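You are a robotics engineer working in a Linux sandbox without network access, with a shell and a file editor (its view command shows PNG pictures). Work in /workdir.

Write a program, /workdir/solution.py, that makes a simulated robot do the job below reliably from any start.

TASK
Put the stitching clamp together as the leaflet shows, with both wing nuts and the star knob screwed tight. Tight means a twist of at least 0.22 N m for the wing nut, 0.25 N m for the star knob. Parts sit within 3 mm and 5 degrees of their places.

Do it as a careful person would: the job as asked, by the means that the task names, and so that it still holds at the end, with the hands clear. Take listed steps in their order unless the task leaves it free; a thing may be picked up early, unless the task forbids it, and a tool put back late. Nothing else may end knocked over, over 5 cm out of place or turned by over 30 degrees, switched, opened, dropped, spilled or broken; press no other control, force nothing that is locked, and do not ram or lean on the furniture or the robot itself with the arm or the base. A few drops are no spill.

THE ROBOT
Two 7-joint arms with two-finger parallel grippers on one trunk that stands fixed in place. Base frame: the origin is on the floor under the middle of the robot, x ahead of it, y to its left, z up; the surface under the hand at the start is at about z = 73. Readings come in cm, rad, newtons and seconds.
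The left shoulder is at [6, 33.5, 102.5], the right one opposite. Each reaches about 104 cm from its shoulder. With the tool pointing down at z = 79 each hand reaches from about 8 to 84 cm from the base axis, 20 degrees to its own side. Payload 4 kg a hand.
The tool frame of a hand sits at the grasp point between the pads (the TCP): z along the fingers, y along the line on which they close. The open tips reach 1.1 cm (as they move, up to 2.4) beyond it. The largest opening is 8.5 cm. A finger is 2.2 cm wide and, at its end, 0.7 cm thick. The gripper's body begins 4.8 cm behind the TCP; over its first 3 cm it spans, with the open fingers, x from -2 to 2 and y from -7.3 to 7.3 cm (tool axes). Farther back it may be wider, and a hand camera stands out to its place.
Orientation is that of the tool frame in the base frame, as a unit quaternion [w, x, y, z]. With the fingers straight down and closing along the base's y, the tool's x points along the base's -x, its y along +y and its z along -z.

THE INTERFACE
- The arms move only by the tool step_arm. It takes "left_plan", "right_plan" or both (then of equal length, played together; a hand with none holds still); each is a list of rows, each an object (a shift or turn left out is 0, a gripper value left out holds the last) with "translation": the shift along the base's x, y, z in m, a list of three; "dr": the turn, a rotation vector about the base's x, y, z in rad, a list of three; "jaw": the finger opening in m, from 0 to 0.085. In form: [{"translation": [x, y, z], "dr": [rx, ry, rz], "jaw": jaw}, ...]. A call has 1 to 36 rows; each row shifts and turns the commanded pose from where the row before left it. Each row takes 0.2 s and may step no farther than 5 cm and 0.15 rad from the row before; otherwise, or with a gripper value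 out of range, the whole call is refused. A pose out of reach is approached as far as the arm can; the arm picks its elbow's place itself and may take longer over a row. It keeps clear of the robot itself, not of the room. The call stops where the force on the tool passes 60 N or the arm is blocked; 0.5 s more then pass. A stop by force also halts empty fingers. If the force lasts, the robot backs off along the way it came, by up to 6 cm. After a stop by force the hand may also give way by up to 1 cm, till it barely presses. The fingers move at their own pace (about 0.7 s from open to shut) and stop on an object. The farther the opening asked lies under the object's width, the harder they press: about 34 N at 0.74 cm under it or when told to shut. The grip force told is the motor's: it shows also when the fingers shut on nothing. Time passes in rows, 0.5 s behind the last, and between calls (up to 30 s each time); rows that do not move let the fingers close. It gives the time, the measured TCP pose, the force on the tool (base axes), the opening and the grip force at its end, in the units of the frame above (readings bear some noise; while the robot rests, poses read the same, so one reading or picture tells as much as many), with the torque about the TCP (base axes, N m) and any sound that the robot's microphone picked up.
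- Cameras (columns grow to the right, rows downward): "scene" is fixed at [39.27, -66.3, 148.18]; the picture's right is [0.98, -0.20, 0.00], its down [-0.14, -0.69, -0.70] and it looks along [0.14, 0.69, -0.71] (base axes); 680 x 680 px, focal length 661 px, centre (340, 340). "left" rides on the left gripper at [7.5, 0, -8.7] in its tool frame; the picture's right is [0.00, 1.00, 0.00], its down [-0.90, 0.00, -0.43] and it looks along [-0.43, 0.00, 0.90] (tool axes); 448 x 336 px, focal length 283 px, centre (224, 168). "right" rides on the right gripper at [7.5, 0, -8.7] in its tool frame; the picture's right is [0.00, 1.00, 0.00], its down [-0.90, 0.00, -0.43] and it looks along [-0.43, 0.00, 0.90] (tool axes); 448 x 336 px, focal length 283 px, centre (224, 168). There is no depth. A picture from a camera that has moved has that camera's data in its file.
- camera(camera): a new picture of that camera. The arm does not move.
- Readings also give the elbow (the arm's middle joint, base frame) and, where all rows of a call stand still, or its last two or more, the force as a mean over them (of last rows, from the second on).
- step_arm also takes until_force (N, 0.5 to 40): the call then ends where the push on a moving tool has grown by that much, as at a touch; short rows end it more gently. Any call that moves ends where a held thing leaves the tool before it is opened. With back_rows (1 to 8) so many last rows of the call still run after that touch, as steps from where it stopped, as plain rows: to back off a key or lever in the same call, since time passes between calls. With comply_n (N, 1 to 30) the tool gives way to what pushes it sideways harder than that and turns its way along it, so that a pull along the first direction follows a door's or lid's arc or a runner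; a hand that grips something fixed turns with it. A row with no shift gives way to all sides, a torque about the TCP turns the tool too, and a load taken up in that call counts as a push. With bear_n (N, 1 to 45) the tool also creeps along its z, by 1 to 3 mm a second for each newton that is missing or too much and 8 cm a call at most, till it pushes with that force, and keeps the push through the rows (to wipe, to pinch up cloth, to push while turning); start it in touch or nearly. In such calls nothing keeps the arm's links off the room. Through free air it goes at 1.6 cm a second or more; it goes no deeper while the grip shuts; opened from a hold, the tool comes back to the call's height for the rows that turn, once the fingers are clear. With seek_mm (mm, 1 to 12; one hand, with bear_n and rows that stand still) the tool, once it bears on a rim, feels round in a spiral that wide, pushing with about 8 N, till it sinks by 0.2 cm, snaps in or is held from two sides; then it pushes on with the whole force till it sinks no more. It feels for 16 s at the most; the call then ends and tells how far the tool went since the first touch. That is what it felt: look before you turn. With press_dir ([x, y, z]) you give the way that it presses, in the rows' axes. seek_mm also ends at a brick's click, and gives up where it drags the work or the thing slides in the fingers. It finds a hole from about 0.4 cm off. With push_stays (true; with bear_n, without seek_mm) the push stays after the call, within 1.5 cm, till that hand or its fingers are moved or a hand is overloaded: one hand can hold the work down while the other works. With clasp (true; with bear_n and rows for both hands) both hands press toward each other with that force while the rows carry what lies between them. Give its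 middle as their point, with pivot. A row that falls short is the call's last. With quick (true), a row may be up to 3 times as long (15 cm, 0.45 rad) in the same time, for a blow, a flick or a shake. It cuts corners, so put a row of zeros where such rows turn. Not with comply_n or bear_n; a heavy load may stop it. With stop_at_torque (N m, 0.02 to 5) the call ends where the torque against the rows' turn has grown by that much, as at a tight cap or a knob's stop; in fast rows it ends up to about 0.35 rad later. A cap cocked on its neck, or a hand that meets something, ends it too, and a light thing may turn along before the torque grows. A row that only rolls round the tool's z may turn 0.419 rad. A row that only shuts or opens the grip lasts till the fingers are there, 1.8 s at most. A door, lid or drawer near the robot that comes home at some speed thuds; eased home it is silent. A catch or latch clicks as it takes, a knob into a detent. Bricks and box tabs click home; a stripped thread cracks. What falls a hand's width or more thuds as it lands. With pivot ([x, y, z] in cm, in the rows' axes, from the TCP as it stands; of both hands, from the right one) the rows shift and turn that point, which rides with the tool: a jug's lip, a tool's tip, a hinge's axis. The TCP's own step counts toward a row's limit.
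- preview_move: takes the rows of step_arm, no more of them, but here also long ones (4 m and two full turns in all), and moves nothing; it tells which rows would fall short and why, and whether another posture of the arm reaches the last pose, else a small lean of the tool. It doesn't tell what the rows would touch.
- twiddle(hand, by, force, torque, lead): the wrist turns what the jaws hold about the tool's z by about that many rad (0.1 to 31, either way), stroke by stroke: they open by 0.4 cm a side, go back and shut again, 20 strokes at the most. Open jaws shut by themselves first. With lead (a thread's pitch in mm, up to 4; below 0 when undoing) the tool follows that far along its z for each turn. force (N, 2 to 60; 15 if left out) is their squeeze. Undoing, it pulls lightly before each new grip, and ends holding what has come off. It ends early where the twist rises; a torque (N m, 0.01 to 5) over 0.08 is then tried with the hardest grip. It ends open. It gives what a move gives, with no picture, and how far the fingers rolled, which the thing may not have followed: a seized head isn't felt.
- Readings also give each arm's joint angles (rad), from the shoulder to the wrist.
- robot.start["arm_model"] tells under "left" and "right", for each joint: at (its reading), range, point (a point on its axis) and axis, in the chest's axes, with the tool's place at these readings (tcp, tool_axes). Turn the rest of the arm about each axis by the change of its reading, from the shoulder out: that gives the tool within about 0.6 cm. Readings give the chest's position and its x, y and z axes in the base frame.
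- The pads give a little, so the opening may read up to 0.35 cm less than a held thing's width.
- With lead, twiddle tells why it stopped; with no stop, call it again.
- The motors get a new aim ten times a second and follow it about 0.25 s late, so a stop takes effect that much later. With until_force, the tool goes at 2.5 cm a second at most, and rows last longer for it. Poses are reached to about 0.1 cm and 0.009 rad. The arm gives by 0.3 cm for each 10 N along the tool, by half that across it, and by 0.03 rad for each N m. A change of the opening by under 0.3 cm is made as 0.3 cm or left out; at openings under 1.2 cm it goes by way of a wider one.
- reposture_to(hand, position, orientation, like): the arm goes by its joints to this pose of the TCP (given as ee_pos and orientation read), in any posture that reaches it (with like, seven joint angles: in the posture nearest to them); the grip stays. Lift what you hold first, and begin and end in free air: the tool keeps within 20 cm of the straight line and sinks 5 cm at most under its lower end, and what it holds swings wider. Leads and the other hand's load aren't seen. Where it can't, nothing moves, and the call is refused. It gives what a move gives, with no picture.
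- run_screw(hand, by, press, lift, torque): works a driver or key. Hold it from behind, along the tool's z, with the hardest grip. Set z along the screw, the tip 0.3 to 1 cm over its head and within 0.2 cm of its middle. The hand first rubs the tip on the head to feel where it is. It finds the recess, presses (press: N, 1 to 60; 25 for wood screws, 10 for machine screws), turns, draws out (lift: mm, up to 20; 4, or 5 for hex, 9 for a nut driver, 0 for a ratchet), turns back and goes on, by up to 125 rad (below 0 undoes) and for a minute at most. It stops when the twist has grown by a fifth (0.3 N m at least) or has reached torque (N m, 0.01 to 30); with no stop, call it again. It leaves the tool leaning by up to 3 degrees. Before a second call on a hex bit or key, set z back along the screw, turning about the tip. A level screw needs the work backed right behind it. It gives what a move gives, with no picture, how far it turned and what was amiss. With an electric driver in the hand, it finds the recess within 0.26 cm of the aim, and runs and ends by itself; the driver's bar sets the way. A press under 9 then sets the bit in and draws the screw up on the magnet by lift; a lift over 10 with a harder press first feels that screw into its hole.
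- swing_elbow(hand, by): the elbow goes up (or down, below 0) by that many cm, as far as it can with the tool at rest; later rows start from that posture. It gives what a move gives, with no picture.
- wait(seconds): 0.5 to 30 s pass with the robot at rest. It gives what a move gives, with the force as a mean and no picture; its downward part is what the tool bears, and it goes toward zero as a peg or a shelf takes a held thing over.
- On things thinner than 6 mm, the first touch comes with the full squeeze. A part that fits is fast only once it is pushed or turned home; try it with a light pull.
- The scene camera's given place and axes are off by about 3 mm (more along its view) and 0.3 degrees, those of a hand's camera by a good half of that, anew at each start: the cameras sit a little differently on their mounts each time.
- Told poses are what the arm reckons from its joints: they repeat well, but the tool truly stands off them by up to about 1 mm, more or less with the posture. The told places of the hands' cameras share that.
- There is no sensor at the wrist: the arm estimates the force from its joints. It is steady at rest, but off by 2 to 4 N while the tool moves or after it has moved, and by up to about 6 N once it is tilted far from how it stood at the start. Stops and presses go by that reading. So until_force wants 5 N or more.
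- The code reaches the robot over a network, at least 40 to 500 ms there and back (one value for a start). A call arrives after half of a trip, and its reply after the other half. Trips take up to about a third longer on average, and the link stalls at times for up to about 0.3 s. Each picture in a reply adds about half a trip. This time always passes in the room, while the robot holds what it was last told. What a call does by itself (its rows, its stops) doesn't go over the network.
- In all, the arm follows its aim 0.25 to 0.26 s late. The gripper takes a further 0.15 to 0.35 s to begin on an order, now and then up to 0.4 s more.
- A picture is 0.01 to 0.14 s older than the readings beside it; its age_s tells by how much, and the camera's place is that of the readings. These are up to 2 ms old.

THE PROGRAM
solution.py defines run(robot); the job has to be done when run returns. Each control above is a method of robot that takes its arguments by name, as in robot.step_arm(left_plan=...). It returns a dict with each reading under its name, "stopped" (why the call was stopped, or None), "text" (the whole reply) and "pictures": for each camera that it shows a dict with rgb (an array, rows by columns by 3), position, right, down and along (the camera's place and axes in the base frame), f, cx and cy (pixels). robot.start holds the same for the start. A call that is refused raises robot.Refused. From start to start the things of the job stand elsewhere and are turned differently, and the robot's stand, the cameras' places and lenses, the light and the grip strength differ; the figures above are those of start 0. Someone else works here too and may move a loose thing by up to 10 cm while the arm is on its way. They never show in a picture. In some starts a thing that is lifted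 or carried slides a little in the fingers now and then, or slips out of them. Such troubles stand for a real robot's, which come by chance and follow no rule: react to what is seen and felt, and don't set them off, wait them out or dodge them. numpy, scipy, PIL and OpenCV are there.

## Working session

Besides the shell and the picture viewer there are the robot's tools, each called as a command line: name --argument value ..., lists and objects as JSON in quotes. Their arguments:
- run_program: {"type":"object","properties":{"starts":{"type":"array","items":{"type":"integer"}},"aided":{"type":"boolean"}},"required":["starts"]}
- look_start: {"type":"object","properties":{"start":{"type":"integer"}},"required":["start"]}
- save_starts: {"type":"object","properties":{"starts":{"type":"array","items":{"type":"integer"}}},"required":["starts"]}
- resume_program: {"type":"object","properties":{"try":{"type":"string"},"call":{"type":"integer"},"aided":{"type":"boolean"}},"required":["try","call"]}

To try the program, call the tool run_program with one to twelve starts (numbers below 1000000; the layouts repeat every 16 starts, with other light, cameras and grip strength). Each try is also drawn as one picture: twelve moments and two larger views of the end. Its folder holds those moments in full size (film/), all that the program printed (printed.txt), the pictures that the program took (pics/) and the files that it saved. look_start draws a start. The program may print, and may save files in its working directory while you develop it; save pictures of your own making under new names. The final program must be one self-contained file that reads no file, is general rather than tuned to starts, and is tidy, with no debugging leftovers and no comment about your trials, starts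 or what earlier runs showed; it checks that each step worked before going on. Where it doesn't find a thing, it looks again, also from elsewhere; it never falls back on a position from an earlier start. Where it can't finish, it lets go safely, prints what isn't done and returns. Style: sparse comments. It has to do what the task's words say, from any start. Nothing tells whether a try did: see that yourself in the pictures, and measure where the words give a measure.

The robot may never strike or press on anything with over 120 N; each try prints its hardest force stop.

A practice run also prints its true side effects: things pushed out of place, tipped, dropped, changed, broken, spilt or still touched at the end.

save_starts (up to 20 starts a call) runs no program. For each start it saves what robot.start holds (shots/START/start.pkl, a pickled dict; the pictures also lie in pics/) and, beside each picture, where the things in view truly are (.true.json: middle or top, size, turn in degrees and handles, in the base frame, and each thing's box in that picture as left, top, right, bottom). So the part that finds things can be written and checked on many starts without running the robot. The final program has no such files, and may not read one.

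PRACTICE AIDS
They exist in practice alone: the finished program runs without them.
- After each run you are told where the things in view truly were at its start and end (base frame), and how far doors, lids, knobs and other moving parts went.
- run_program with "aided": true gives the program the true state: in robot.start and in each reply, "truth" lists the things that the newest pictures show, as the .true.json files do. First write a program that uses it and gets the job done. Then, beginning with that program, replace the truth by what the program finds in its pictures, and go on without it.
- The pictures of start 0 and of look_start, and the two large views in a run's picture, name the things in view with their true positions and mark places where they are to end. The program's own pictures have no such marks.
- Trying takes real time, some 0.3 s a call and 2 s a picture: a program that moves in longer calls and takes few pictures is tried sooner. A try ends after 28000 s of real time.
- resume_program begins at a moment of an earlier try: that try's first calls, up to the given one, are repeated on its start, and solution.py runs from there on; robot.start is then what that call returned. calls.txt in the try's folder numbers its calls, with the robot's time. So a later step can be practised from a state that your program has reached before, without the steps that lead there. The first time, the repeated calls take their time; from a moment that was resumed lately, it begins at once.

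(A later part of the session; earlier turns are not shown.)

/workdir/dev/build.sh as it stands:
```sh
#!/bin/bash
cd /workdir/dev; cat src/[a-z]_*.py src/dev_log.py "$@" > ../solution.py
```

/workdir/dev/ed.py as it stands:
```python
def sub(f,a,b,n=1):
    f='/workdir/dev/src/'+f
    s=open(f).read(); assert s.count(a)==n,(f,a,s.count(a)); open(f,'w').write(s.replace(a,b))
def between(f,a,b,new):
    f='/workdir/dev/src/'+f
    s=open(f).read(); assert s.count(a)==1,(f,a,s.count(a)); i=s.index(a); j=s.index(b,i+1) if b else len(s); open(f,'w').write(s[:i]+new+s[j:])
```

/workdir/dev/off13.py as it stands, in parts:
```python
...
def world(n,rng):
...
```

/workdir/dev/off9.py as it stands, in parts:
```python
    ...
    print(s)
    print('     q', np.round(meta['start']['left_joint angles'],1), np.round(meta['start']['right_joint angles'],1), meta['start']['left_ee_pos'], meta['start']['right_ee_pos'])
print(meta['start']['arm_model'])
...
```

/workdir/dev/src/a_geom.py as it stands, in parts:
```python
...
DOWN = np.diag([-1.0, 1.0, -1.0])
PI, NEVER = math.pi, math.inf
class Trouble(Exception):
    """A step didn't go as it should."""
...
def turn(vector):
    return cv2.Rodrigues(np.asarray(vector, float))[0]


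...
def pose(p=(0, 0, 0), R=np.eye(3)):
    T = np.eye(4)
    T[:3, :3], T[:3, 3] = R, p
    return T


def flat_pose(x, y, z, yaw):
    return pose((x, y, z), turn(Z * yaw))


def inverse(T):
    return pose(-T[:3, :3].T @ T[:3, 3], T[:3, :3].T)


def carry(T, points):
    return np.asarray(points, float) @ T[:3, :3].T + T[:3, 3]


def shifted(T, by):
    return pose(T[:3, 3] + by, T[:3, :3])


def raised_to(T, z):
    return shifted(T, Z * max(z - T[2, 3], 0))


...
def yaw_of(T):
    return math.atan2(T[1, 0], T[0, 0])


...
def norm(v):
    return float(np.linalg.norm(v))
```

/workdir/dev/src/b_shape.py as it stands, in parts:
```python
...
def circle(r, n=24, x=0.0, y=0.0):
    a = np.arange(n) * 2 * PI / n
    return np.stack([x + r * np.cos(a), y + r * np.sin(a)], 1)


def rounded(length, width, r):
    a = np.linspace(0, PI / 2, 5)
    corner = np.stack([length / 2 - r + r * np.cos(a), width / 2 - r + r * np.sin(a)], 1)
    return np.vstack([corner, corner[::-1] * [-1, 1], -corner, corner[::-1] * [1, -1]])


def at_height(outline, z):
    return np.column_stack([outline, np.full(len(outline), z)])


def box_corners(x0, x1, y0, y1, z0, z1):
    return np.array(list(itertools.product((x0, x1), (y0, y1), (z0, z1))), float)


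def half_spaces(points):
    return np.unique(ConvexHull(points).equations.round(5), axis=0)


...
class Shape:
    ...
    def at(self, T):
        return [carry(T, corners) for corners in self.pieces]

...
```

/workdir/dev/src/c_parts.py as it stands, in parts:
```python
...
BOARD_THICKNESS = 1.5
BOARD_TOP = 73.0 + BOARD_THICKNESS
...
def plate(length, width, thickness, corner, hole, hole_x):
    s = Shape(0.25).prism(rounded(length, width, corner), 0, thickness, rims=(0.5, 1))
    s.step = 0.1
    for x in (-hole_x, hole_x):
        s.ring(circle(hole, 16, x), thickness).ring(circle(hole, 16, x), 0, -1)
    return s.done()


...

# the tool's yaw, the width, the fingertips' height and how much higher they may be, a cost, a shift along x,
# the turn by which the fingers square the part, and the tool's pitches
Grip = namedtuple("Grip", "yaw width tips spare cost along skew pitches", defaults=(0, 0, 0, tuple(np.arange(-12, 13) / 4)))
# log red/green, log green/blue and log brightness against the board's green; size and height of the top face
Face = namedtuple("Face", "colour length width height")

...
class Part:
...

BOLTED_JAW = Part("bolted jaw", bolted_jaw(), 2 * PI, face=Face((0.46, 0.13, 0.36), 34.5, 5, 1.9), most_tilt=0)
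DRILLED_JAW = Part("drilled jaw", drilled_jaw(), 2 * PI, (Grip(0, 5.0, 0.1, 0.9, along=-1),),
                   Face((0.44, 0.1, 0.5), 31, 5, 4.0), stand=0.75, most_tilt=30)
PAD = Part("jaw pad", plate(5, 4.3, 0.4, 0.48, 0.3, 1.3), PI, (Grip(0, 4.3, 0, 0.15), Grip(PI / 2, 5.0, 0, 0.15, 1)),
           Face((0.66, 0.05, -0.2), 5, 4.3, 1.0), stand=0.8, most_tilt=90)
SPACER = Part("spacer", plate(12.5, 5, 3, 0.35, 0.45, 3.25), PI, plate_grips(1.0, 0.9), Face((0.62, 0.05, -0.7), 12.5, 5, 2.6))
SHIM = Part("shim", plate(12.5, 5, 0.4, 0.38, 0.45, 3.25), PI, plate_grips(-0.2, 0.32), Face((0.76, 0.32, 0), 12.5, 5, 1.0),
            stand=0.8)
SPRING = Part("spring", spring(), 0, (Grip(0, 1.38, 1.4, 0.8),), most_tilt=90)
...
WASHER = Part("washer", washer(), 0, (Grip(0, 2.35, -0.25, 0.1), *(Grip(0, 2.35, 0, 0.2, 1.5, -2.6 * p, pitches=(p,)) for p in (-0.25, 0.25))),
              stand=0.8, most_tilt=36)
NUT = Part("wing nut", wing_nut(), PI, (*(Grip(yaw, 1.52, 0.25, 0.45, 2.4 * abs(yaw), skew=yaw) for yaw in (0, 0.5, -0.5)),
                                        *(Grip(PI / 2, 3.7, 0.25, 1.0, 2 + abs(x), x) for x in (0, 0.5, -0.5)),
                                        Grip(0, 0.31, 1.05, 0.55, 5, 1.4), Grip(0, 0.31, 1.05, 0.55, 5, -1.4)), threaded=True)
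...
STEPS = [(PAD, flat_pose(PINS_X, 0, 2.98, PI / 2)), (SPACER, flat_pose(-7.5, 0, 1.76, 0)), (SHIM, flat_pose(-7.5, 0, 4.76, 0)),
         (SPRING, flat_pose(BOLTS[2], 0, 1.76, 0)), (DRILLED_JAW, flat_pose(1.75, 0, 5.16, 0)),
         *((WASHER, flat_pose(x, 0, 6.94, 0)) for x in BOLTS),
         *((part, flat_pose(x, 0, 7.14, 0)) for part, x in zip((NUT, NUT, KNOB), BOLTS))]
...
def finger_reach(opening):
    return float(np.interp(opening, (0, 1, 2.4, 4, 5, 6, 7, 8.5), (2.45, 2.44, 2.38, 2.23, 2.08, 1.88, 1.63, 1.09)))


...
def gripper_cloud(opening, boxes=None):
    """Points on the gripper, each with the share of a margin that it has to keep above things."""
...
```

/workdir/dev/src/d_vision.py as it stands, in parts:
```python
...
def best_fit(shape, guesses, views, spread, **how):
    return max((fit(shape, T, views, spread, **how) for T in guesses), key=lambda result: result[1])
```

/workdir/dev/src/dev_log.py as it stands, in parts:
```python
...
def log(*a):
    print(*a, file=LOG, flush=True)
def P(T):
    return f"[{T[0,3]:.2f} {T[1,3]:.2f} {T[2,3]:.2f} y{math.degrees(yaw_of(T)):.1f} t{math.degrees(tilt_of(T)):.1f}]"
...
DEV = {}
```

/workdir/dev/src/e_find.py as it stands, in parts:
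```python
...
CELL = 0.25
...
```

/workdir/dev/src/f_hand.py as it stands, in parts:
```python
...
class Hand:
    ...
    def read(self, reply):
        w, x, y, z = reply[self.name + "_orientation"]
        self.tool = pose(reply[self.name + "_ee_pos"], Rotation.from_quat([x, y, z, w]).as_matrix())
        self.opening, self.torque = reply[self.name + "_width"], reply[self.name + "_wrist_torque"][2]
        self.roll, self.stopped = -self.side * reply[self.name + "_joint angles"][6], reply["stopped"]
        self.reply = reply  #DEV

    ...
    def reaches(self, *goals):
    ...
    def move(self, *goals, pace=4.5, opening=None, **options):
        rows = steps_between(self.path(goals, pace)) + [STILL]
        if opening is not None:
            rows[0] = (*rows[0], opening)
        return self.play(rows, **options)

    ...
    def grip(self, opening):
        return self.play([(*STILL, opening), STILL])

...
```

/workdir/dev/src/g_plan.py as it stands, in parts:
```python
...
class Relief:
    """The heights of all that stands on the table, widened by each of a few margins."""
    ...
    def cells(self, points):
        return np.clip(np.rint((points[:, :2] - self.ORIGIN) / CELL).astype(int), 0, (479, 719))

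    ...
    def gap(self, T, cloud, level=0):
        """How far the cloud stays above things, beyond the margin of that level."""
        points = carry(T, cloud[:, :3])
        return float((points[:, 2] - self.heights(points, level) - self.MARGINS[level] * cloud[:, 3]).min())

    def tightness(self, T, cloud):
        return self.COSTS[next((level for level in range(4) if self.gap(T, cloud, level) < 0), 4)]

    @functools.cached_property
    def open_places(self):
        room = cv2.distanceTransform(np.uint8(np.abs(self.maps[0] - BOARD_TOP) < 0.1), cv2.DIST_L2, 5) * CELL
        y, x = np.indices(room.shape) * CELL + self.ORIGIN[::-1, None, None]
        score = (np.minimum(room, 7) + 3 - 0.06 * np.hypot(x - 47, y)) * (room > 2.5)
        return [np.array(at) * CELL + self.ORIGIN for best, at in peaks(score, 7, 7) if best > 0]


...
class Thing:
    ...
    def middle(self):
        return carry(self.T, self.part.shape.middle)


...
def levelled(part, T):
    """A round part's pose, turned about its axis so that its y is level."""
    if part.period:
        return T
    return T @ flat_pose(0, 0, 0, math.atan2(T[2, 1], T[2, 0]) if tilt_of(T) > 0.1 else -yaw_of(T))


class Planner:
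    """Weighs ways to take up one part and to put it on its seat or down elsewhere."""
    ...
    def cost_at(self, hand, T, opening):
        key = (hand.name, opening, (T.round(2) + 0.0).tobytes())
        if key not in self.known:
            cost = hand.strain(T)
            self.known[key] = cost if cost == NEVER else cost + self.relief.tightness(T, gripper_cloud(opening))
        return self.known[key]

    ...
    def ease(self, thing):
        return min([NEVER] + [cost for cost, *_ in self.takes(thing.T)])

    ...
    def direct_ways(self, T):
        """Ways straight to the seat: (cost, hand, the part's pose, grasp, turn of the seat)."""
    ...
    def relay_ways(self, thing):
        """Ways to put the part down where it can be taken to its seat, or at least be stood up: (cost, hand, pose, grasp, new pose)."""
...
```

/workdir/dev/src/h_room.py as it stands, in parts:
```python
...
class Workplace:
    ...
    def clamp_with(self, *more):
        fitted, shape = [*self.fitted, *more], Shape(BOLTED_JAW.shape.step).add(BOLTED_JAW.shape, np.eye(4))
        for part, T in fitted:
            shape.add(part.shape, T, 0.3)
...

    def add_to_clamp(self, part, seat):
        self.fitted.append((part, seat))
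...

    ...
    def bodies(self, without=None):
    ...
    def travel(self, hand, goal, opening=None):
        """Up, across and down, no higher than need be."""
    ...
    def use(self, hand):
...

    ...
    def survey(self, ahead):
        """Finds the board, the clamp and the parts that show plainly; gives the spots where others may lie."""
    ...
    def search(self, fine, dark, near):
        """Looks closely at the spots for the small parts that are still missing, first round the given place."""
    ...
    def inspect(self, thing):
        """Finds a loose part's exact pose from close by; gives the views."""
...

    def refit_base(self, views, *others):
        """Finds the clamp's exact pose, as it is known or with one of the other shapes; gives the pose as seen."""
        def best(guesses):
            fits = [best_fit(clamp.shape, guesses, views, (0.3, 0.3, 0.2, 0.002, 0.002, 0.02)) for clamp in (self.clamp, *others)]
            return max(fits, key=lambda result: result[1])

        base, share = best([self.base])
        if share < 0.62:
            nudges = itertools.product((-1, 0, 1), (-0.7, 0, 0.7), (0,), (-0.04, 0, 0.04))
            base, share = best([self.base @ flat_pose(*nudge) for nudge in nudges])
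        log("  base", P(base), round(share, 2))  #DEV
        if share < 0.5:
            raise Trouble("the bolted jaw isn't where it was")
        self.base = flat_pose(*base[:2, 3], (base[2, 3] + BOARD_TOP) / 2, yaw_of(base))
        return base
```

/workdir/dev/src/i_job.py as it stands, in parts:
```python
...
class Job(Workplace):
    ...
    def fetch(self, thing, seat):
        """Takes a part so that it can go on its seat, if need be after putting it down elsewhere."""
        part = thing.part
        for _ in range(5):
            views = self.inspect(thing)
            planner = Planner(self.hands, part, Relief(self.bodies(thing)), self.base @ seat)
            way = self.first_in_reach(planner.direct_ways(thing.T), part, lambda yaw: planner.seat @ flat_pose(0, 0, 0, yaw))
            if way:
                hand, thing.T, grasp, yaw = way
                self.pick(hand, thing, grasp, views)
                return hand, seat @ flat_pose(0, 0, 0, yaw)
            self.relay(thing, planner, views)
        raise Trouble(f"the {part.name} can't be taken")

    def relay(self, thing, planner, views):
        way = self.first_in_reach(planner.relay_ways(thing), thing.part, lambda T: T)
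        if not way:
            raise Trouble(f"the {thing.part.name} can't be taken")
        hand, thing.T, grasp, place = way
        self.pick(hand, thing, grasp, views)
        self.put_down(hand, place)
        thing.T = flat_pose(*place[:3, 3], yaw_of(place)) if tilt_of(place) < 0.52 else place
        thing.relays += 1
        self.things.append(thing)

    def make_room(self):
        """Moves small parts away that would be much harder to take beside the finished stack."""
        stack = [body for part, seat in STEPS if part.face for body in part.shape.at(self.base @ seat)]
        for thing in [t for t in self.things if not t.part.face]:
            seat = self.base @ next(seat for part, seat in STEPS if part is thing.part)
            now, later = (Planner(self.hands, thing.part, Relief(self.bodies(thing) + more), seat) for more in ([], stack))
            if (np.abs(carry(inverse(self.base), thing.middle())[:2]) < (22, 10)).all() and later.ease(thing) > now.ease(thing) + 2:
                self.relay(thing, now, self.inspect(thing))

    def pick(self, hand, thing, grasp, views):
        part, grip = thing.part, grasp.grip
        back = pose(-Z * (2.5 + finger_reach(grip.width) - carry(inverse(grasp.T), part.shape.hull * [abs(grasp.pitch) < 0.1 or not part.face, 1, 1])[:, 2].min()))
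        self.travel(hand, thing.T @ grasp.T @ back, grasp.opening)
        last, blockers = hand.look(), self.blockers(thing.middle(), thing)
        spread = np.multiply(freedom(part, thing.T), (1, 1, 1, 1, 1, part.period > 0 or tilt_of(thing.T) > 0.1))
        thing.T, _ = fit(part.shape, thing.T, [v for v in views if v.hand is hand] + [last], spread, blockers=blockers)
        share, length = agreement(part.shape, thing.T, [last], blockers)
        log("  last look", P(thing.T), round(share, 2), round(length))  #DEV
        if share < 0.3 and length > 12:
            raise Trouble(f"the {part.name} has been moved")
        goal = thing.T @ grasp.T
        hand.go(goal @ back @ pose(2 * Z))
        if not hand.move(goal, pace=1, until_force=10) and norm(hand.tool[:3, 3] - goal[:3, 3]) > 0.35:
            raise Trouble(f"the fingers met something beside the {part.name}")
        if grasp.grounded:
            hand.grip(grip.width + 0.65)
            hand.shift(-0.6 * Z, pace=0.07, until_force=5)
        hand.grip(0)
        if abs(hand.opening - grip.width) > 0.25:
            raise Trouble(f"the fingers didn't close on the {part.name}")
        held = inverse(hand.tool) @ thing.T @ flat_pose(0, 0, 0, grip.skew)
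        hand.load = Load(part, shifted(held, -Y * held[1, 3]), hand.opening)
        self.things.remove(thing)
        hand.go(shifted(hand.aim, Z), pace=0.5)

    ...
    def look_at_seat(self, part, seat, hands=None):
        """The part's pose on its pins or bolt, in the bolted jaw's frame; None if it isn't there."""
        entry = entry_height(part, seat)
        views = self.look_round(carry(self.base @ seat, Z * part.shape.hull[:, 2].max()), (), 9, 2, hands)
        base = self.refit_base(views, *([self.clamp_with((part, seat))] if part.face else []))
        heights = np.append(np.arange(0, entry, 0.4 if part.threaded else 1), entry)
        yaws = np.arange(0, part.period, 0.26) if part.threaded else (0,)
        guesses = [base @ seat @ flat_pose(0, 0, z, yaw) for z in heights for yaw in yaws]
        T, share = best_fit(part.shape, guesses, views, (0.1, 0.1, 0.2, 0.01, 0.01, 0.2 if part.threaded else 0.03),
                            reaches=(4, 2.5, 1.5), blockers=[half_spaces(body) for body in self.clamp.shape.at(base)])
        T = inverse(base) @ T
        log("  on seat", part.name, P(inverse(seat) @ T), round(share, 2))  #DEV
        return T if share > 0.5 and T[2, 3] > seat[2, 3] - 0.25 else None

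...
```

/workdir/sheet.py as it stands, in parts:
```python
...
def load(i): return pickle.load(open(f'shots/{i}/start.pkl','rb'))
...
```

View /workdir/v/a.png

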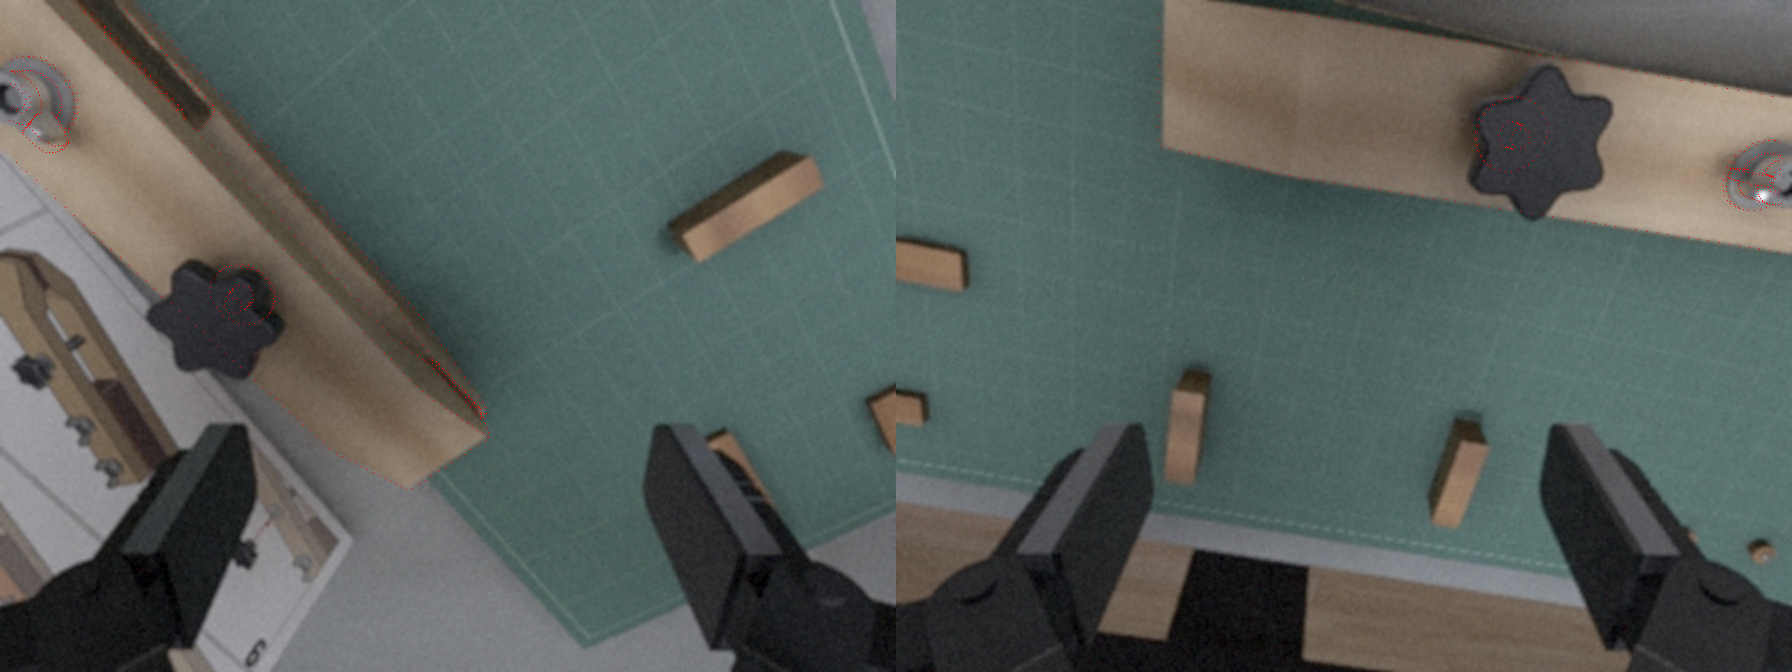

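```bash
cd /workdir; grep -H TROUBLE runs/01[1-8]*/log.txt | awk -F: '{print $1": "$2}' | sort | uniq -c; ls runs/018_start4; cat dev/e10.py
```

```text
      1 runs/014_start0/log.txt: TROUBLE no camera can be brought near
      2 runs/014_start0/log.txt: TROUBLE the bolted jaw isn't found
      2 runs/014_start0/log.txt: TROUBLE the bolted jaw isn't where it was
      1 runs/014_start0/log.txt: TROUBLE the drilled jaw isn't found
      1 runs/014_start0/log.txt: TROUBLE the jaw pad doesn't go on
      3 runs/014_start3/log.txt: TROUBLE no camera can be brought near
      1 runs/014_start3/log.txt: TROUBLE the bolted jaw isn't where it was
      1 runs/014_start3/log.txt: TROUBLE the washer can't be taken
      1 runs/014_start3/log.txt: TROUBLE the washer doesn't go on
      1 runs/014_start3/log.txt: TROUBLE the washer has been moved
      3 runs/014_start4/log.txt: TROUBLE no camera can be brought near
      1 runs/014_start4/log.txt: TROUBLE the bolted jaw isn't where it was
      1 runs/014_start4/log.txt: TROUBLE the drilled jaw isn't found
      1 runs/014_start4/log.txt: TROUBLE the drilled jaw isn't where it was
      1 runs/014_start9/log.txt: TROUBLE no camera can be brought near
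      1 runs/014_start9/log.txt: TROUBLE the bolted jaw isn't where it was
      2 runs/014_start9/log.txt: TROUBLE the fingers didn't close on the washer
      2 runs/014_start9/log.txt: TROUBLE the washer can't be taken
      1 runs/014_start9/log.txt: TROUBLE the washer doesn't go on
      1 runs/015_start10/log.txt: TROUBLE no camera can be brought near
      4 runs/015_start10/log.txt: TROUBLE the bolted jaw isn't found
      1 runs/015_start10/log.txt: TROUBLE the bolted jaw isn't where it was
      1 runs/015_start10/log.txt: TROUBLE the spacer isn't where it was
      5 runs/015_start12/log.txt: TROUBLE the bolted jaw isn't found
      1 runs/015_start12/log.txt: TROUBLE the spring doesn't go on
      6 runs/015_start2/log.txt: TROUBLE the fingers didn't close on the washer
      3 runs/015_start6/log.txt: TROUBLE the bolted jaw isn't found
      2 runs/015_start6/log.txt: TROUBLE the bolted jaw isn't where it was
      1 runs/015_start6/log.txt: TROUBLE the drilled jaw has been moved
      1 runs/015_start6/log.txt: TROUBLE the spacer has been moved
      1 runs/016_start4/log.txt: TROUBLE pitch.7 bear the right arm didn't get through
      1 runs/016_start4/log.txt: TROUBLE pitch.7 the right arm didn't get through
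      6 runs/018_start1/log.txt: TROUBLE the washer can't be taken
      1 runs/018_start1/log.txt: TROUBLE the washer slipped out of the fingers
      6 runs/018_start12/log.txt: TROUBLE the bolted jaw isn't where it was
      5 runs/018_start4/log.txt: TROUBLE the jaw pad can't be taken
      1 runs/018_start4/log.txt: TROUBLE the jaw pad slipped out of the fingers
calls.txt
film
film.png
log.txt
pics
printed.txt
solution.py
views.pkl

def run(robot):
    job = Job(robot)
    job.survey(0)
    w = [t for t in job.things if t.part is WASHER][0]
    seat = job.base @ STEPS[5][1]
    job.relay(w, Planner(job.hands, WASHER, Relief(job.bodies(w)), seat), job.inspect(w))
    views = job.inspect(w); h = views[0].hand
    def attempt(pitch, back, off, start):
        relief = Relief(job.bodies(w))
        def goal_for(yaw):
            T = pose(w.T[:3,3], turn(Z*yaw) @ turn(Y*pitch) @ DOWN)
            s = -math.copysign(1, T[2,0])
            goal = T @ pose(-np.array([s*(1.1-off) if pitch else 0, 0, 2.36]))
            low = carry(goal, gripper_cloud(start, 2)[:, :3])[:,2].min()
            goal = shifted(goal, Z*(BOARD_TOP+0.3-low))
            at = carry(goal, [s*(1.1-off) if pitch else 0, 0, 2.36])
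            return shifted(goal, (w.T[:3,3]-at)*[1,1,0])
        yaw = min(np.arange(24)*PI/12, key=lambda a: h.strain(goal_for(a)) + relief.tightness(goal_for(a), gripper_cloud(4)) + 0.3*abs(h.posture(goal_for(a)).yaw-h.posture(goal_for(a)).middle))
        job.travel(h, shifted(goal_for(yaw), Z*3), 5.0)
        v = h.look(); guesses=[shifted(w.T,(x,y,0)) for x in (-.5,0,.5) for y in (-.5,0,.5)]
        w.T, share = best_fit(WASHER.shape, guesses, [v], LEVEL)
        if share < 0.5: job.inspect(w); job.travel(h, shifted(goal_for(yaw), Z*3), 5.0)
        goal = goal_for(yaw)
        h.move(goal, opening=start); h.play([STILL]*2)
        h.shift(-Z*0.9, pace=0.07, until_force=5); z0=h.tool[2,3]
        if back: h.shift(Z*back)
        z1=h.tool[2,3]
        h.grip(0); z=h.tool[2,3]; wd=h.opening; h.look()
        h.shift(Z*1.5, pace=0.5); v=h.look()
        ok = h.opening > 1.5
        log("RESULT", f"pitch {pitch} back {back} off {off} start {start} touch {z0-goal[2,3]+0.3:.2f} up {z1-z0:.2f} rise {z-z1:.2f} w {wd} {h.opening}", "OK" if ok else "no", v.number)
        if ok: h.shift(-Z*1.35, pace=0.5)
        h.grip(3.6); h.shift(Z*3)
    variants = [(0,b,0,s) for b in (0,0.08) for s in (2.75,3.2)] + [(p,b,o,3.0) for p in (0.12,0.25,0.5) for b in (0,0.08) for o in (0.05,0.3,0.6)]
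    for v in variants:
        try: attempt(*v)
        except Trouble as t: log("TROUBLE", v, t)
    log("END real", time.time()-T0)
```

```bash
cd /workdir; for d in runs/009* runs/015* runs/018*; do echo $d $(stat -c '%y' $d/solution.py | cut -c12-19) $(stat -c '%y' $d/views.pkl | cut -c12-19) $(grep -h "^END" $d/log.txt) $(wc -l < $d/calls.txt); done; head -5 runs/018_start5/calls.txt; grep -n "stopped in row 15" -B6 runs/018_start[14]/log.txt | cut -c1-250
```

```text
runs/009_start16 23:41:38 23:42:37 41
runs/009_start17 23:41:01 23:42:02 41
runs/009_start18 23:41:41 23:42:31 41
runs/009_start19 23:41:01 23:42:02 41
runs/009_start20 23:40:21 23:41:20 41
runs/009_start21 23:41:39 23:42:39 41
runs/009_start22 23:41:40 23:42:32 41
runs/009_start23 23:40:21 23:41:17 41
runs/009_start24 23:40:20 23:41:18 41
runs/009_start25 23:40:21 23:41:24 41
runs/009_start26 23:41:00 23:42:10 41
runs/009_start27 23:41:01 23:42:03 41
runs/015_start1 01:54:56 01:56:25 44
runs/015_start10 01:55:32 02:07:04 END 3 real 733 293
runs/015_start12 01:55:30 02:05:43 END 3 real 672 271
runs/015_start2 01:54:56 02:09:00 END 6 real 858 456
runs/015_start5 01:54:55 01:56:30 48
runs/015_start6 01:54:56 02:12:53 END 4 real 1189 325
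runs/018_start1 02:54:22 03:13:32 END 7 real 1156 448
runs/018_start10 02:53:21 03:29:03 END 11 real 2470 540
runs/018_start12 02:53:19 03:44:43 END 10 real 3163 628
runs/018_start13 02:53:19 03:23:31 END 11 real 2125 450
runs/018_start4 02:53:16 03:02:15 END 0 real 545 192
runs/018_start5 02:54:21 03:22:10 END 11 real 2028 441
1 5.6 s step_arm
2 8.3 s reposture_to
3 12.3 s step_arm
4 15.0 s reposture_to
5 17.6 s step_arm
runs/018_start1/log.txt-281-      view 60
runs/018_start1/log.txt-282-  last look [37.98 -22.23 75.30 y-0.0 t0.0] 0.75 72
runs/018_start1/log.txt-283-      357.6 l n2 [ 37.95 -22.29  78.44] e[-0.03 -0.06  0.06] roll 0.25/0.53 q6 1.15/1.09 ez123 w4.28 0.1 F[ 1.2  1.  -0.2] Tz0.12   
runs/018_start1/log.txt-284-      359.0 l n2 [ 38.05 -22.35  77.42] e[ 0.07 -0.12 -0.01] roll 0.25/0.53 q6 1.13/1.08 ez122 w4.28 0.1 F[0.3 1.  0. ] Tz0.17 {'until_force': 10}  
runs/018_start1/log.txt-285-      360.8 l n2 [ 38.04 -22.35  77.42] e[ 0.06 -0.12 -0.01] roll 0.25/0.53 q6 1.13/1.08 ez122 w2.36 32.0 F[0.3 1.1 0. ] Tz0.17   
runs/018_start1/log.txt-286-      362.2 l n3 [ 38.02 -22.32  78.47] e[ 0.04 -0.09  0.04] roll 0.25/0.53 q6 1.15/1.09 ez123 w2.36 32.0 F[ 1.   1.5 -0.8] Tz-0.07   
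runs/018_start1/log.txt:287:      366.4 l n15 [48.17 17.99 87.04] e[ 0.01 -0.03  0.03] roll -1.04/-1.24 q6 0.87/0.86 ez138 w0.0 24.5 F[ 0.6  0.3 -1.2] Tz0.13  stopped in row 15 (left hand): the held thing left the tool; the commanded  
--
runs/018_start4/log.txt-49-      view 11
runs/018_start4/log.txt-50-  last look [38.33 33.36 75.31 y89.1 t0.0] 0.89 112
runs/018_start4/log.txt-51-      61.7 l n2 [38.27 33.35 78.37] e[-0.06 -0.01 -0.02] roll -0.95/-1.59 q6 0.44/0.37 ez138 w6.34 0.0 F[ 0.9  0.4 -0.1] Tz0.0   
runs/018_start4/log.txt-52-      62.8 l n2 [38.29 33.38 77.48] e[-0.04  0.02 -0.01] roll -0.93/-1.59 q6 0.41/0.33 ez137 w6.34 0.1 F[0.  0.7 0.3] Tz0.11 {'until_force': 10}  
runs/018_start4/log.txt-53-      64.8 l n2 [38.29 33.38 77.48] e[-0.04  0.02 -0.01] roll -0.93/-1.59 q6 0.41/0.33 ez137 w4.28 19.4 F[0.  0.7 0.2] Tz0.12   
runs/018_start4/log.txt-54-      66.0 l n3 [38.31 33.32 78.46] e[-0.02 -0.04 -0.03] roll -0.96/-1.59 q6 0.45/0.37 ez138 w4.28 20.1 F[ 1.1 -0.6 -0.8] Tz-0.03   
runs/018_start4/log.txt:55:      69.7 l n19 [46.27  3.77 88.51] e[-2.31  8.36  5.36] roll 0.44/0.62 q6 0.98/0.98 ez137 w1.04 1.7 F[ 0.6 -0.4  0.7] Tz-0.05  stopped in row 15 (left hand): the held thing left the tool; the commanded  
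```

```bash
cd /workdir/dev; cat > /tmp/e.py <<'E'
from ed import *
# drag
sub('g_plan.py','''    @functools.cached_property
    def open_places(self):
        room = cv2.distanceTransform(np.uint8(np.abs(self.maps[0] - BOARD_TOP) < 0.1), cv2.DIST_L2, 5) * CELL
''','''    def room(self, ground):
        """For each cell, how far the ground at this height goes on to all sides."""
        return cv2.distanceTransform(np.uint8(np.abs(self.maps[0] - ground) < 0.3), cv2.DIST_L2, 5) * CELL

    @functools.cached_property
    def open_places(self):
        room = self.room(BOARD_TOP)
''')
s=open('src/g_plan.py').read()
s+='''
    def slides(self, thing, low):
        """Shifts that take the part into the open without running it into the low bodies: (cost, shift)."""
        points = carry(thing.T, self.part.shape.points[::3])
        foot, radius = points[:, 2].min(), norm(np.ptp(points[:, :2], axis=0)) / 2.8
        on_table = foot < BOARD_TOP - 0.7
        room = self.relief.room(BOARD_TOP - BOARD_THICKNESS * on_table)
        for direction in at_height(circle(1, 24), 0):
            blocked = np.mean(low.heights(points) > foot + 0.3)
            for length in range(1, 23 * (direction[0] > -0.1 or not on_table)):
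                now = np.mean(low.heights(points + direction * length) > foot + 0.3)
                if now > blocked + 0.03:
                    break
                blocked, ((i, j),) = min(blocked, now), self.relief.cells((thing.middle() + direction * length)[None])
                if length > 2:
                    yield 0.15 * length + 10 * now - min(room[j, i] - radius, 4) - 3 * abs(direction @ thing.T[:3, 2]), direction * length

    def drags(self, thing, low):
        """Ways to press the shut fingers on the part and slide it: (cost, hand, the tool's pose, shift)."""
        shape, tips, presses = self.part.shape, gripper_cloud(0, 2) * [1, 1, 1, 0], []
        own, offsets = Relief(shape.at(thing.T)), box_corners(-0.3, 0.3, -0.3, 0.3, 0, 0)[::2] * np.ptp(shape.hull, axis=0)
        for offset, pitch, yaw in itertools.product([np.zeros(3), *offsets], (0, 0.25, -0.25, 0.5, -0.5), np.arange(12) * PI / 6):
            T = pose(carry(thing.T, shape.middle + offset), turn(Z * yaw) @ turn(Y * pitch) @ DOWN)
            T = T @ pose((1.1 * np.sign(T[2, 0].round(3)), 0, -finger_reach(0)))
            T = shifted(T, -Z * own.gap(T, tips))
            presses += [(self.cost_at(hand, T, 0) + 0.3 * norm(offset) + abs(pitch) + 0.5 * T[2, 3], hand, T) for hand in self.hands]
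        presses = sorted((one for one in presses if one[0] < NEVER), key=lambda one: one[0])[:25]
        ways = [(cost + more + max(self.cost_at(hand, shifted(T, shift * t), 0) for t in np.linspace(0, 1, 2 + int(norm(shift) / 2))),
                 hand, T, shift) for more, shift in sorted(self.slides(thing, low), key=lambda one: one[0])[:20] for cost, hand, T in presses]
        return sorted((way for way in ways if way[0] < NEVER), key=lambda way: way[0])
'''
open('src/g_plan.py','w').write(s)
sub('i_job.py','''        if not way:
            raise Trouble(f"the {thing.part.name} can't be taken")
        hand, thing.T, grasp, place = way
''','''        if not way:
            return self.drag(thing, planner)
        hand, thing.T, grasp, place = way
''')
sub('i_job.py','''    def make_room(self):''','''    def drag(self, thing, planner):
        """Slides a part out from where the fingers can't get round it."""
        top = carry(thing.T, thing.part.shape.hull)[:, 2].max()
        for _, hand, T, shift in planner.drags(thing, Relief(b for b in self.bodies(thing) if b[:, 2].min() < top))[:40:5]:
            self.use(hand)
            if hand.reaches(shifted(T, 7 * Z), T, shifted(T, shift)):
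                log("  drag", thing.part.name, round(_, 1), hand.name, P(T), shift.round(1))  #DEV
                self.travel(hand, shifted(T, 2 * Z), 0)
                hand.move(shifted(T, -0.5 * Z), pace=0.25, until_force=5)
                hand.shift(shift, pace=1, bear_n=7, press_dir=[0, 0, -1])
                hand.shift(10 * Z)
                thing.T = shifted(thing.T, shift)
                return
        raise Trouble(f"the {thing.part.name} can't be taken")

    def make_room(self):''')
sub('i_job.py','''        for _ in range(5):
            views = self.inspect(thing)''','''        for _ in range(7):
            views = self.inspect(thing)''')
# seat
sub('h_room.py','def refit_base(self, views, *others):','def refit_base(self, views, *others, blockers=()):')
sub('h_room.py','''            fits = [best_fit(clamp.shape, guesses, views, (0.3, 0.3, 0.2, 0.002, 0.002, 0.02)) for clamp in (self.clamp, *others)]
''','''            spread = (0.3, 0.3, 0.2, 0.002, 0.002, 0.02)
            fits = [best_fit(clamp.shape, guesses, views, spread, blockers=blockers) for clamp in (self.clamp, *others)]
''')
between('i_job.py','''        base = self.refit_base(views, *([self.clamp_with''','''        yaws = np.arange(0, part.period, 0.26)''','''        if part.face:
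            base = self.refit_base(views, self.clamp_with((part, seat)))
        else:
            radius, _, top = part.shape.hull.max(0)
            reach = np.vstack([at_height(circle(radius, 12), z) for z in (0, top + entry * part.threaded)])
            base = self.refit_base(views, blockers=[half_spaces(carry(self.base @ seat, reach))])
        # a thin plate that is absent fits the face under its seat
        heights = [*np.arange(-0.4, entry, 0.4 if part.threaded or part is PAD else 1.2), 0, entry]
''')
sub('i_job.py','T[2, 3] > seat[2, 3] - 0.25 else None','T[2, 3] > seat[2, 3] - 0.2 else None')
sub('dev_log.py','[:75]','[:200 if "left the" in (h.stopped or "") else 75]')
E
python3 /tmp/e.py; cat off13.py | head -40; ls ../shots
```

```text
exec(open('lib.py').read())
import time
ODD=pickle.load(open('odd_poses.pkl','rb'))
class Fake:
    class Refused(Exception): pass
    def __init__(s,start): s.start=start
def truth_pose(part,t,rng):
    yaw,tilt=math.radians(t['yaw']),math.radians(t['tilt'])
    a=rng.uniform(0,2*PI) if not part.face else 0
    R=turn(Z*yaw)@turn(tilt*np.array([math.cos(a),math.sin(a),0]))
    mid=part.shape.middle.copy()
    if part is BOLTED_JAW: mid[:2]=0
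    T=pose(np.array(t['centre'])-R@mid,R)
    T[2,3]=t['foot_top_z'][0]-(part.shape.hull@R[2]).min()
    return levelled(part,T)
def world(n,rng):
    meta=pickle.load(open(glob.glob(f'/workdir/runs/0[01][09]_start{n}')[0]+'/meta.pkl','rb'))
    things={}
    for t in meta['things']: things.setdefault(TRUE[t['name']],[]).append(t)
    job=Job(Fake(meta['start']))
    b=things['board'][0]; job.board=flat_pose(*b['centre'][:2],BOARD_TOP,math.radians(wrapped(b['yaw']+90,180)-90))
    l=things['leaflet'][0]; job.leaflet=leaflet_at(flat_pose(*l['centre'][:2],73,math.radians(l['yaw']))@pose((0,-9.65,0)),45)
    job.base=truth_pose(BOLTED_JAW,things['bolted jaw'][0],rng)
    for k,ts in things.items():
        if k in PARTS and k!='bolted jaw':
            for i,t in enumerate(ts): job.things.append(Thing(PARTS[k],levelled(PARTS[k],ODD[n,k,i]) if t['tilt']>3 and (n,k,i) in ODD else truth_pose(PARTS[k],t,rng)))
    return job
if __name__=='__main__':
  rng=np.random.default_rng(0)
  for n in map(int,sys.argv[1:]):
    job=world(n,rng); print('== layout',n%16,'base',P(job.base),'missing',[p.name for p in job.missing()])
    for part,seat in STEPS:
        c=[t for t in job.things if t.part is part]
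        if not c: print('  none',part.name); job.add_to_clamp(part,seat); continue
        thing=c[0]
        for k in range(4):
            t0=time.time()
            pl=Planner(job.hands,part,Relief(job.bodies(thing)),job.base@seat)
            ways=pl.direct_ways(thing.T)
            if ways:
0
1
10
11
12
13
14
15
2
3
4
5
6
7
8
9Traceback (most recent call last):
  File "/tmp/e.py", line 1, in <module>
    from ed import *
ModuleNotFoundError: No module named 'ed'
```

```bash
cd /workdir/dev; export OMP_NUM_THREADS=1 OPENBLAS_NUM_THREADS=1; sed -i 's/heights = \[\*np.arange(-0.4, entry, 0.4 if part.threaded or part is PAD else 1.2), 0, entry\]/heights = [-0.4, *np.arange(0, entry, 0.4 if part.threaded else 1), entry]/' /tmp/e.py; PYTHONPATH=. python3 /tmp/e.py
cat > off24.py <<'E'
exec(open('off13.py').read().split("if __name__")[0])
rng=np.random.default_rng(0)
def try_it(job,thing,seat):
    for k in range(4):
        t0=time.time()
        pl=Planner(job.hands,thing.part,Relief(job.bodies(thing)),job.base@seat)
        if pl.direct_ways(thing.T): return f'direct after {k}'
        if pl.relay_ways(thing): return f'relay after {k}'
        top = carry(thing.T, thing.part.shape.hull)[:, 2].max()
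        d=pl.drags(thing, Relief(b for b in job.bodies(thing) if b[:, 2].min() < top))
        if not d: return 'STUCK'
        print('     drag',round(d[0][0],1),d[0][1].name,P(d[0][2]),d[0][3].round(1),round(time.time()-t0,1),'s')
        thing.T=shifted(thing.T,d[0][3])
    return 'NOPE'
job=world(20,rng); print(P(job.base))
t=[t for t in job.things if t.part is PAD][0]; t.T=flat_pose(45,7.2,74.5,math.radians(-56)); print(try_it(job,t,STEPS[0][1]))
job=world(17,rng); print(P(job.base))
for part,seat in STEPS[:7]:
    job.things.remove([t for t in job.things if t.part is part][-1]); job.add_to_clamp(part,seat)
t=[t for t in job.things if t.part is WASHER][0]; t.T=flat_pose(47.8,17,74.5,0); print(try_it(job,t,STEPS[7][1]))
E
python3 off24.py
```

```text
[51.40 6.30 74.50 y-91.0 t0.0]
     drag 43.1 left [45.00 7.20 77.35 y-150.0 t180.0] [0. 3. 0.] 0.8 s
     drag 42.6 left [45.00 10.20 77.35 y-30.0 t180.0] [0.8 2.9 0. ] 0.7 s
     drag 43.0 left [46.01 15.06 77.35 y-0.0 t180.0] [-0.8 -2.9  0. ] 0.6 s
     drag 42.6 left [45.00 10.20 77.35 y-30.0 t180.0] [0.8 2.9 0. ] 0.7 s
NOPE
[51.90 4.80 74.50 y-91.0 t0.0]
     drag 38.7 left [47.08 17.72 77.15 y-0.0 t180.0] [-4.2  4.2  0. ] 1.4 s
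direct after 1
```

```bash
cd /workdir/dev; export OMP_NUM_THREADS=1 OPENBLAS_NUM_THREADS=1 PYTHONPATH=.; cat > /tmp/e.py <<'E'
from ed import *
between('c_parts.py',"# the tool's yaw, the width","# log red/green",'''# the tool's yaw, the width, the fingertips' height and how much higher they may be, a cost, a shift along x,
# the turn by which the fingers square the part, the tool's pitches, and how far the width may shrink as the part turns
Grip = namedtuple("Grip", "yaw width tips spare cost along skew pitches slack",
                  defaults=(0, 0, 0, tuple(np.arange(-12, 13) / 4), 0))
''')
sub('c_parts.py','''PAD = Part("jaw pad", plate(5, 4.3, 0.4, 0.48, 0.3, 1.3), PI, (Grip(0, 4.3, 0, 0.15), Grip(PI / 2, 5.0, 0, 0.15, 1)),
''','''PAD = Part("jaw pad", plate(5, 4.3, 0.4, 0.48, 0.3, 1.3), PI,
           (Grip(0, 4.3, 0, 0.15), Grip(PI / 2, 5.0, 0, 0.15, 1), *corner_grips(rounded(5, 4.3, 0.48))),
''')
sub('c_parts.py','''BOLTED_JAW = Part(''','''def corner_grips(outline):
    for yaw in (k * PI / 12 for k in range(12) if k % 6):
        width = round(float(np.ptp(outline @ (-math.sin(yaw), math.cos(yaw)))), 1)
        yield Grip(yaw, width, 0, 0.15, 4, pitches=(-0.25, 0, 0.25), slack=width - np.ptp(outline, axis=0).min())


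BOLTED_JAW = Part(''')
sub('i_job.py','if abs(hand.opening - grip.width) > 0.25:','if not -0.25 - grip.slack < hand.opening - grip.width < 0.25:')
between('g_plan.py','    def slides(self, thing, low):','    def drags(self, thing, low):','''    def slides(self, thing, low):
        """Shifts that take the part into the open and at most graze the low bodies: (cost, shift)."""
        points, slides = carry(thing.T, self.part.shape.points[::3]), []
        foot = points[:, 2].min()
        on_table = foot < BOARD_TOP - 0.7
        ground = BOARD_TOP - BOARD_THICKNESS * on_table
        room = self.relief.room(ground) - norm(np.ptp(points[:, :2], axis=0)) / 2.8
        for direction in at_height(circle(1, 36), 0):
            shifts = np.arange(25 if direction[0] > -0.1 or not on_table else 1)[:, None] * direction
            blocked = np.array([np.mean(low.heights(points + shift) > foot + 0.3) for shift in shifts])
            grazed = np.maximum.accumulate(blocked - np.minimum.accumulate(blocked))
            i, j = self.relief.cells(thing.middle() + shifts).T
            costs = 0.15 * np.arange(len(shifts)) + 10 * (blocked + 2 * grazed) - np.minimum(room[j, i], 4)
            costs -= 3 * abs(direction @ thing.T[:3, 2])
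            slides += [(cost, shift) for cost, shift in zip(costs[3:], shifts[3:][grazed[3:] < 0.15])]
        lying = raised_to(flat_pose(*thing.T[:2, 3], 0, yaw_of(thing.T)), ground - self.part.shape.hull[:, 2].min())
        return [(cost + min(self.ease(Thing(self.part, shifted(lying, shift))), 10), shift)
                for cost, shift in sorted(slides, key=lambda one: one[0])[:36:3]]

''')
sub('g_plan.py','for more, shift in sorted(self.slides(thing, low), key=lambda one: one[0])[:20] for cost','for more, shift in self.slides(thing, low) for cost')
E
python3 /tmp/e.py; python3 off24.py
```

```text
Traceback (most recent call last):
  File "/workdir/dev/off24.py", line 1, in <module>
    exec(open('off13.py').read().split("if __name__")[0])
    ~~~~^^^^^^^^^^^^^^^^^^^^^^^^^^^^^^^^^^^^^^^^^^^^^^^^^
  File "<string>", line 1, in <module>
  File "<string>", line 3, in <module>
  File "/workdir/dev/src/a_geom.py", line 9, in <module>
    import cv2
ModuleNotFoundError: No module named 'cv2'
```

```bash
cd /workdir/dev; export OMP_NUM_THREADS=1 OPENBLAS_NUM_THREADS=1; python3 off24.py
cat > off25.py <<'E'
exec(open('off13.py').read().split("if __name__")[0])
import collections
rng=np.random.default_rng(int(sys.argv[1]))
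def inside(bodies,pts):
    return any(((pts@h[:,:3].T+h[:,3]).max(1)<-0.01).any() for h in map(half_spaces,bodies))
def try_it(job,thing,seat):
    out=''
    for k in range(5):
        pl=Planner(job.hands,thing.part,Relief(job.bodies(thing)),job.base@seat)
        if pl.direct_ways(thing.T): return out+'direct'
        w=pl.relay_ways(thing)
        if w: return out+('relay' if not w[0][3].grip.slack else 'corner')
        top = carry(thing.T, thing.part.shape.hull)[:, 2].max()
        d=pl.drags(thing, Relief(b for b in job.bodies(thing) if b[:, 2].min() < top))
        if not d: return out+'STUCK'
        out+='drag '
        thing.T=shifted(thing.T,d[0][3])
    return out+'NOPE'
step=int(sys.argv[2]); cnt=collections.Counter()
for trial in range(int(sys.argv[3])):
    job=world(int(rng.choice([16,20,23,25,30])),rng)
    for part,seat in STEPS[:step]:
        job.things.remove([t for t in job.things if t.part is part][-1]); job.add_to_clamp(part,seat)
    part,seat=STEPS[step]; t=[t for t in job.things if t.part is part][0]
    a,b=t.T[:3,3],(job.base@seat)[:3,3]
    while True:
        p=a+(b-a)*rng.uniform(0.2,1.1)+rng.normal(0,3,3)
        if (np.abs(carry(inverse(job.board),p)[:2])>(33,13)).any(): continue
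        yaw=rng.uniform(0,2*PI) if not part.face or part is PAD else yaw_of(t.T)+rng.normal(0,0.2)
        t.T=levelled(part,flat_pose(*p[:2],74.5,yaw))
        if part is SPRING: t.T=flat_pose(*p[:2],75.18,yaw)@pose(R=turn(Y*PI/2))
        if not inside([b_ for b_ in job.bodies(t) if b_[:,2].max()>74.6],carry(t.T,part.shape.points)+Z*0.03): break
    T0=t.T; r=try_it(job,t,seat); cnt[r]+=1
    if r.endswith(('NOPE','STUCK')): print('  ',r,P(inverse(job.base)@T0),P(inverse(job.board)@T0))
print(part.name,dict(cnt))
E
(python3 off25.py 0 0 40; python3 off25.py 0 2 25;python3 off25.py 0 3 25) > /tmp/a.txt & (python3 off25.py 0 5 40; python3 off25.py 0 8 25; python3 off25.py 0 10 25) > /tmp/b.txt; wait; cat /tmp/a.txt /tmp/b.txt
```

```text
[51.40 6.30 74.50 y-91.0 t0.0]
relay after 0
[51.90 4.80 74.50 y-91.0 t0.0]
     drag 40.7 left [47.08 17.72 77.15 y-0.0 t180.0] [-3.9  4.6  0. ] 3.9 s
direct after 1
   STUCK [-2.47 -9.96 0.00 y-128.8 t0.0] [-3.20 -5.94 0.00 y-128.8 t0.0]
   STUCK [1.77 -9.21 0.00 y-24.7 t0.0] [1.04 -5.20 0.00 y-24.7 t0.0]
   STUCK [15.79 -0.39 0.00 y93.4 t0.0] [15.06 3.62 0.00 y93.4 t0.0]
   STUCK [-2.55 -10.36 0.00 y172.1 t0.0] [-3.38 -6.35 0.00 y172.1 t0.0]
   STUCK [-3.00 -9.53 0.00 y-113.2 t0.0] [-3.73 -5.52 0.00 y-113.2 t0.0]
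jaw pad {'corner': 14, 'direct': 13, 'drag direct': 4, 'drag drag corner': 1, 'STUCK': 5, 'drag corner': 3}
shim {'drag direct': 10, 'direct': 15}
spring {'drag direct': 4, 'relay': 5, 'direct': 14, 'drag relay': 1, 'drag drag direct': 1}
   STUCK [-10.02 3.81 0.00 y89.0 t0.0] [-10.75 7.83 0.00 y89.0 t0.0]
   STUCK [-10.63 3.69 0.00 y91.0 t0.0] [-11.40 7.78 0.00 y91.0 t0.0]
washer {'direct': 32, 'drag direct': 6, 'STUCK': 2}
   STUCK [-6.54 -3.85 0.00 y7.5 t0.0] [-7.37 0.17 0.00 y7.5 t0.0]
wing nut {'relay': 11, 'direct': 9, 'drag relay': 2, 'drag direct': 2, 'STUCK': 1}
star knob {'direct': 21, 'drag direct': 2, 'relay': 2}
```

```bash
cd /workdir/dev; export OMP_NUM_THREADS=1 OPENBLAS_NUM_THREADS=1; cat > e_.py <<'E'
from ed import *
between('g_plan.py','        for offset, pitch, yaw in itertools.product([np.zeros(3)','        presses = sorted(','''        edges = [(0, 0)] + [(sign * pitch, sign * x) for sign in (-1, 1) for pitch, x in ((0, 0.9), (0.25, 1.1), (0.5, 1.1))]
        for offset, (pitch, x), yaw in itertools.product([np.zeros(3), *offsets], edges, np.arange(12) * PI / 6):
            T = pose(carry(thing.T, shape.middle + offset), turn(Z * yaw) @ turn(Y * pitch) @ DOWN) @ pose((x, 0, -finger_reach(0)))
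            T = shifted(T, -Z * own.gap(T, tips))
            cost = 0.3 * norm(offset) + abs(pitch) + 0.3 * abs(x) + 0.5 * (T[2, 3] - BOARD_TOP)
            presses += [(cost + self.cost_at(hand, T, 0), hand, T) for hand in self.hands]
''')
E
python3 e_.py; python3 -c "
from lib import *
T=pose(R=turn(Y*0.25)@DOWN); print(T[2,0])"
(python3 off25.py 0 5 40) > /tmp/a.txt & ( python3 off25.py 0 8 25) > /tmp/b.txt; wait; cat /tmp/a.txt /tmp/b.txt
```

```text
0.24740395925452294
washer {'direct': 32, 'drag direct': 8}
wing nut {'relay': 11, 'direct': 9, 'drag relay': 2, 'drag direct': 3}
```

```bash
cd /workdir/dev; python3 - <<'E'
import pickle,glob,json
t={}
for n in range(16):
    s=pickle.load(open(f'/workdir/shots/{n}/start.pkl','rb')); t[n]=[round(v,1) for v in s['left_ee_pos']]
print(t)
open('which.py','w').write('STARTS = '+repr(t)+'''
def which(robot):
    return min(STARTS, key=lambda n: norm(np.subtract(STARTS[n], robot.start["left_ee_pos"])))
''')
E
cat > e11.py <<'E'
def run(robot):
    job = Job(robot); n = which(robot); log("START", n)
    job.search(*job.survey(0), None)
    for part in {4: (PAD, NUT), 7: (WASHER, SPACER), 9: (SHIM, SPRING)}[n]:
        try:
            t = [t for t in job.things if t.part is part][0]
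            seat = job.base @ next(s for p, s in STEPS if p is part)
            if part.stand:
                job.relay(t, Planner(job.hands, part, Relief(job.bodies(t)), seat), job.inspect(t))
            job.inspect(t)
            for k in range(2 if part.stand else 1):
                before = t.T
                pl = Planner(job.hands, part, Relief(job.bodies(t)), seat)
                if k:
                    orig = pl.drags
                    pl.drags = lambda *a: [w for w in orig(*a)]
                    pl.cost_at = lambda hand, T, o, f=pl.cost_at: f(hand, T, o) + (5 if o == 0 and T[2, 2] < -0.99 else 0)
                job.drag(t, pl)
                want = t.T
                job.inspect(t)
                log("RESULT", part.name, P(before), P(want), P(t.T))
        except Trouble as e:
            log("TROUBLE", e)
    log("END real", time.time()-T0)
E
./build.sh which.py e11.py
```

```text
{0: [40.9, 21.1, 109.7], 1: [43.9, 13.7, 109.4], 2: [51.6, 17.2, 101.9], 3: [47.6, 26.1, 106.5], 4: [48.9, 23.9, 104.0], 5: [45.0, 9.5, 107.8], 6: [52.0, 35.0, 101.1], 7: [41.4, 19.9, 107.6], 8: [51.1, 18.5, 102.0], 9: [37.5, 3.0, 101.8], 10: [50.3, 20.7, 101.8], 11: [37.5, 2.5, 105.6], 12: [51.6, 16.8, 103.4], 13: [51.4, 35.9, 104.2], 14: [52.6, 30.0, 104.2], 15: [48.2, 24.9, 106.2]}
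```

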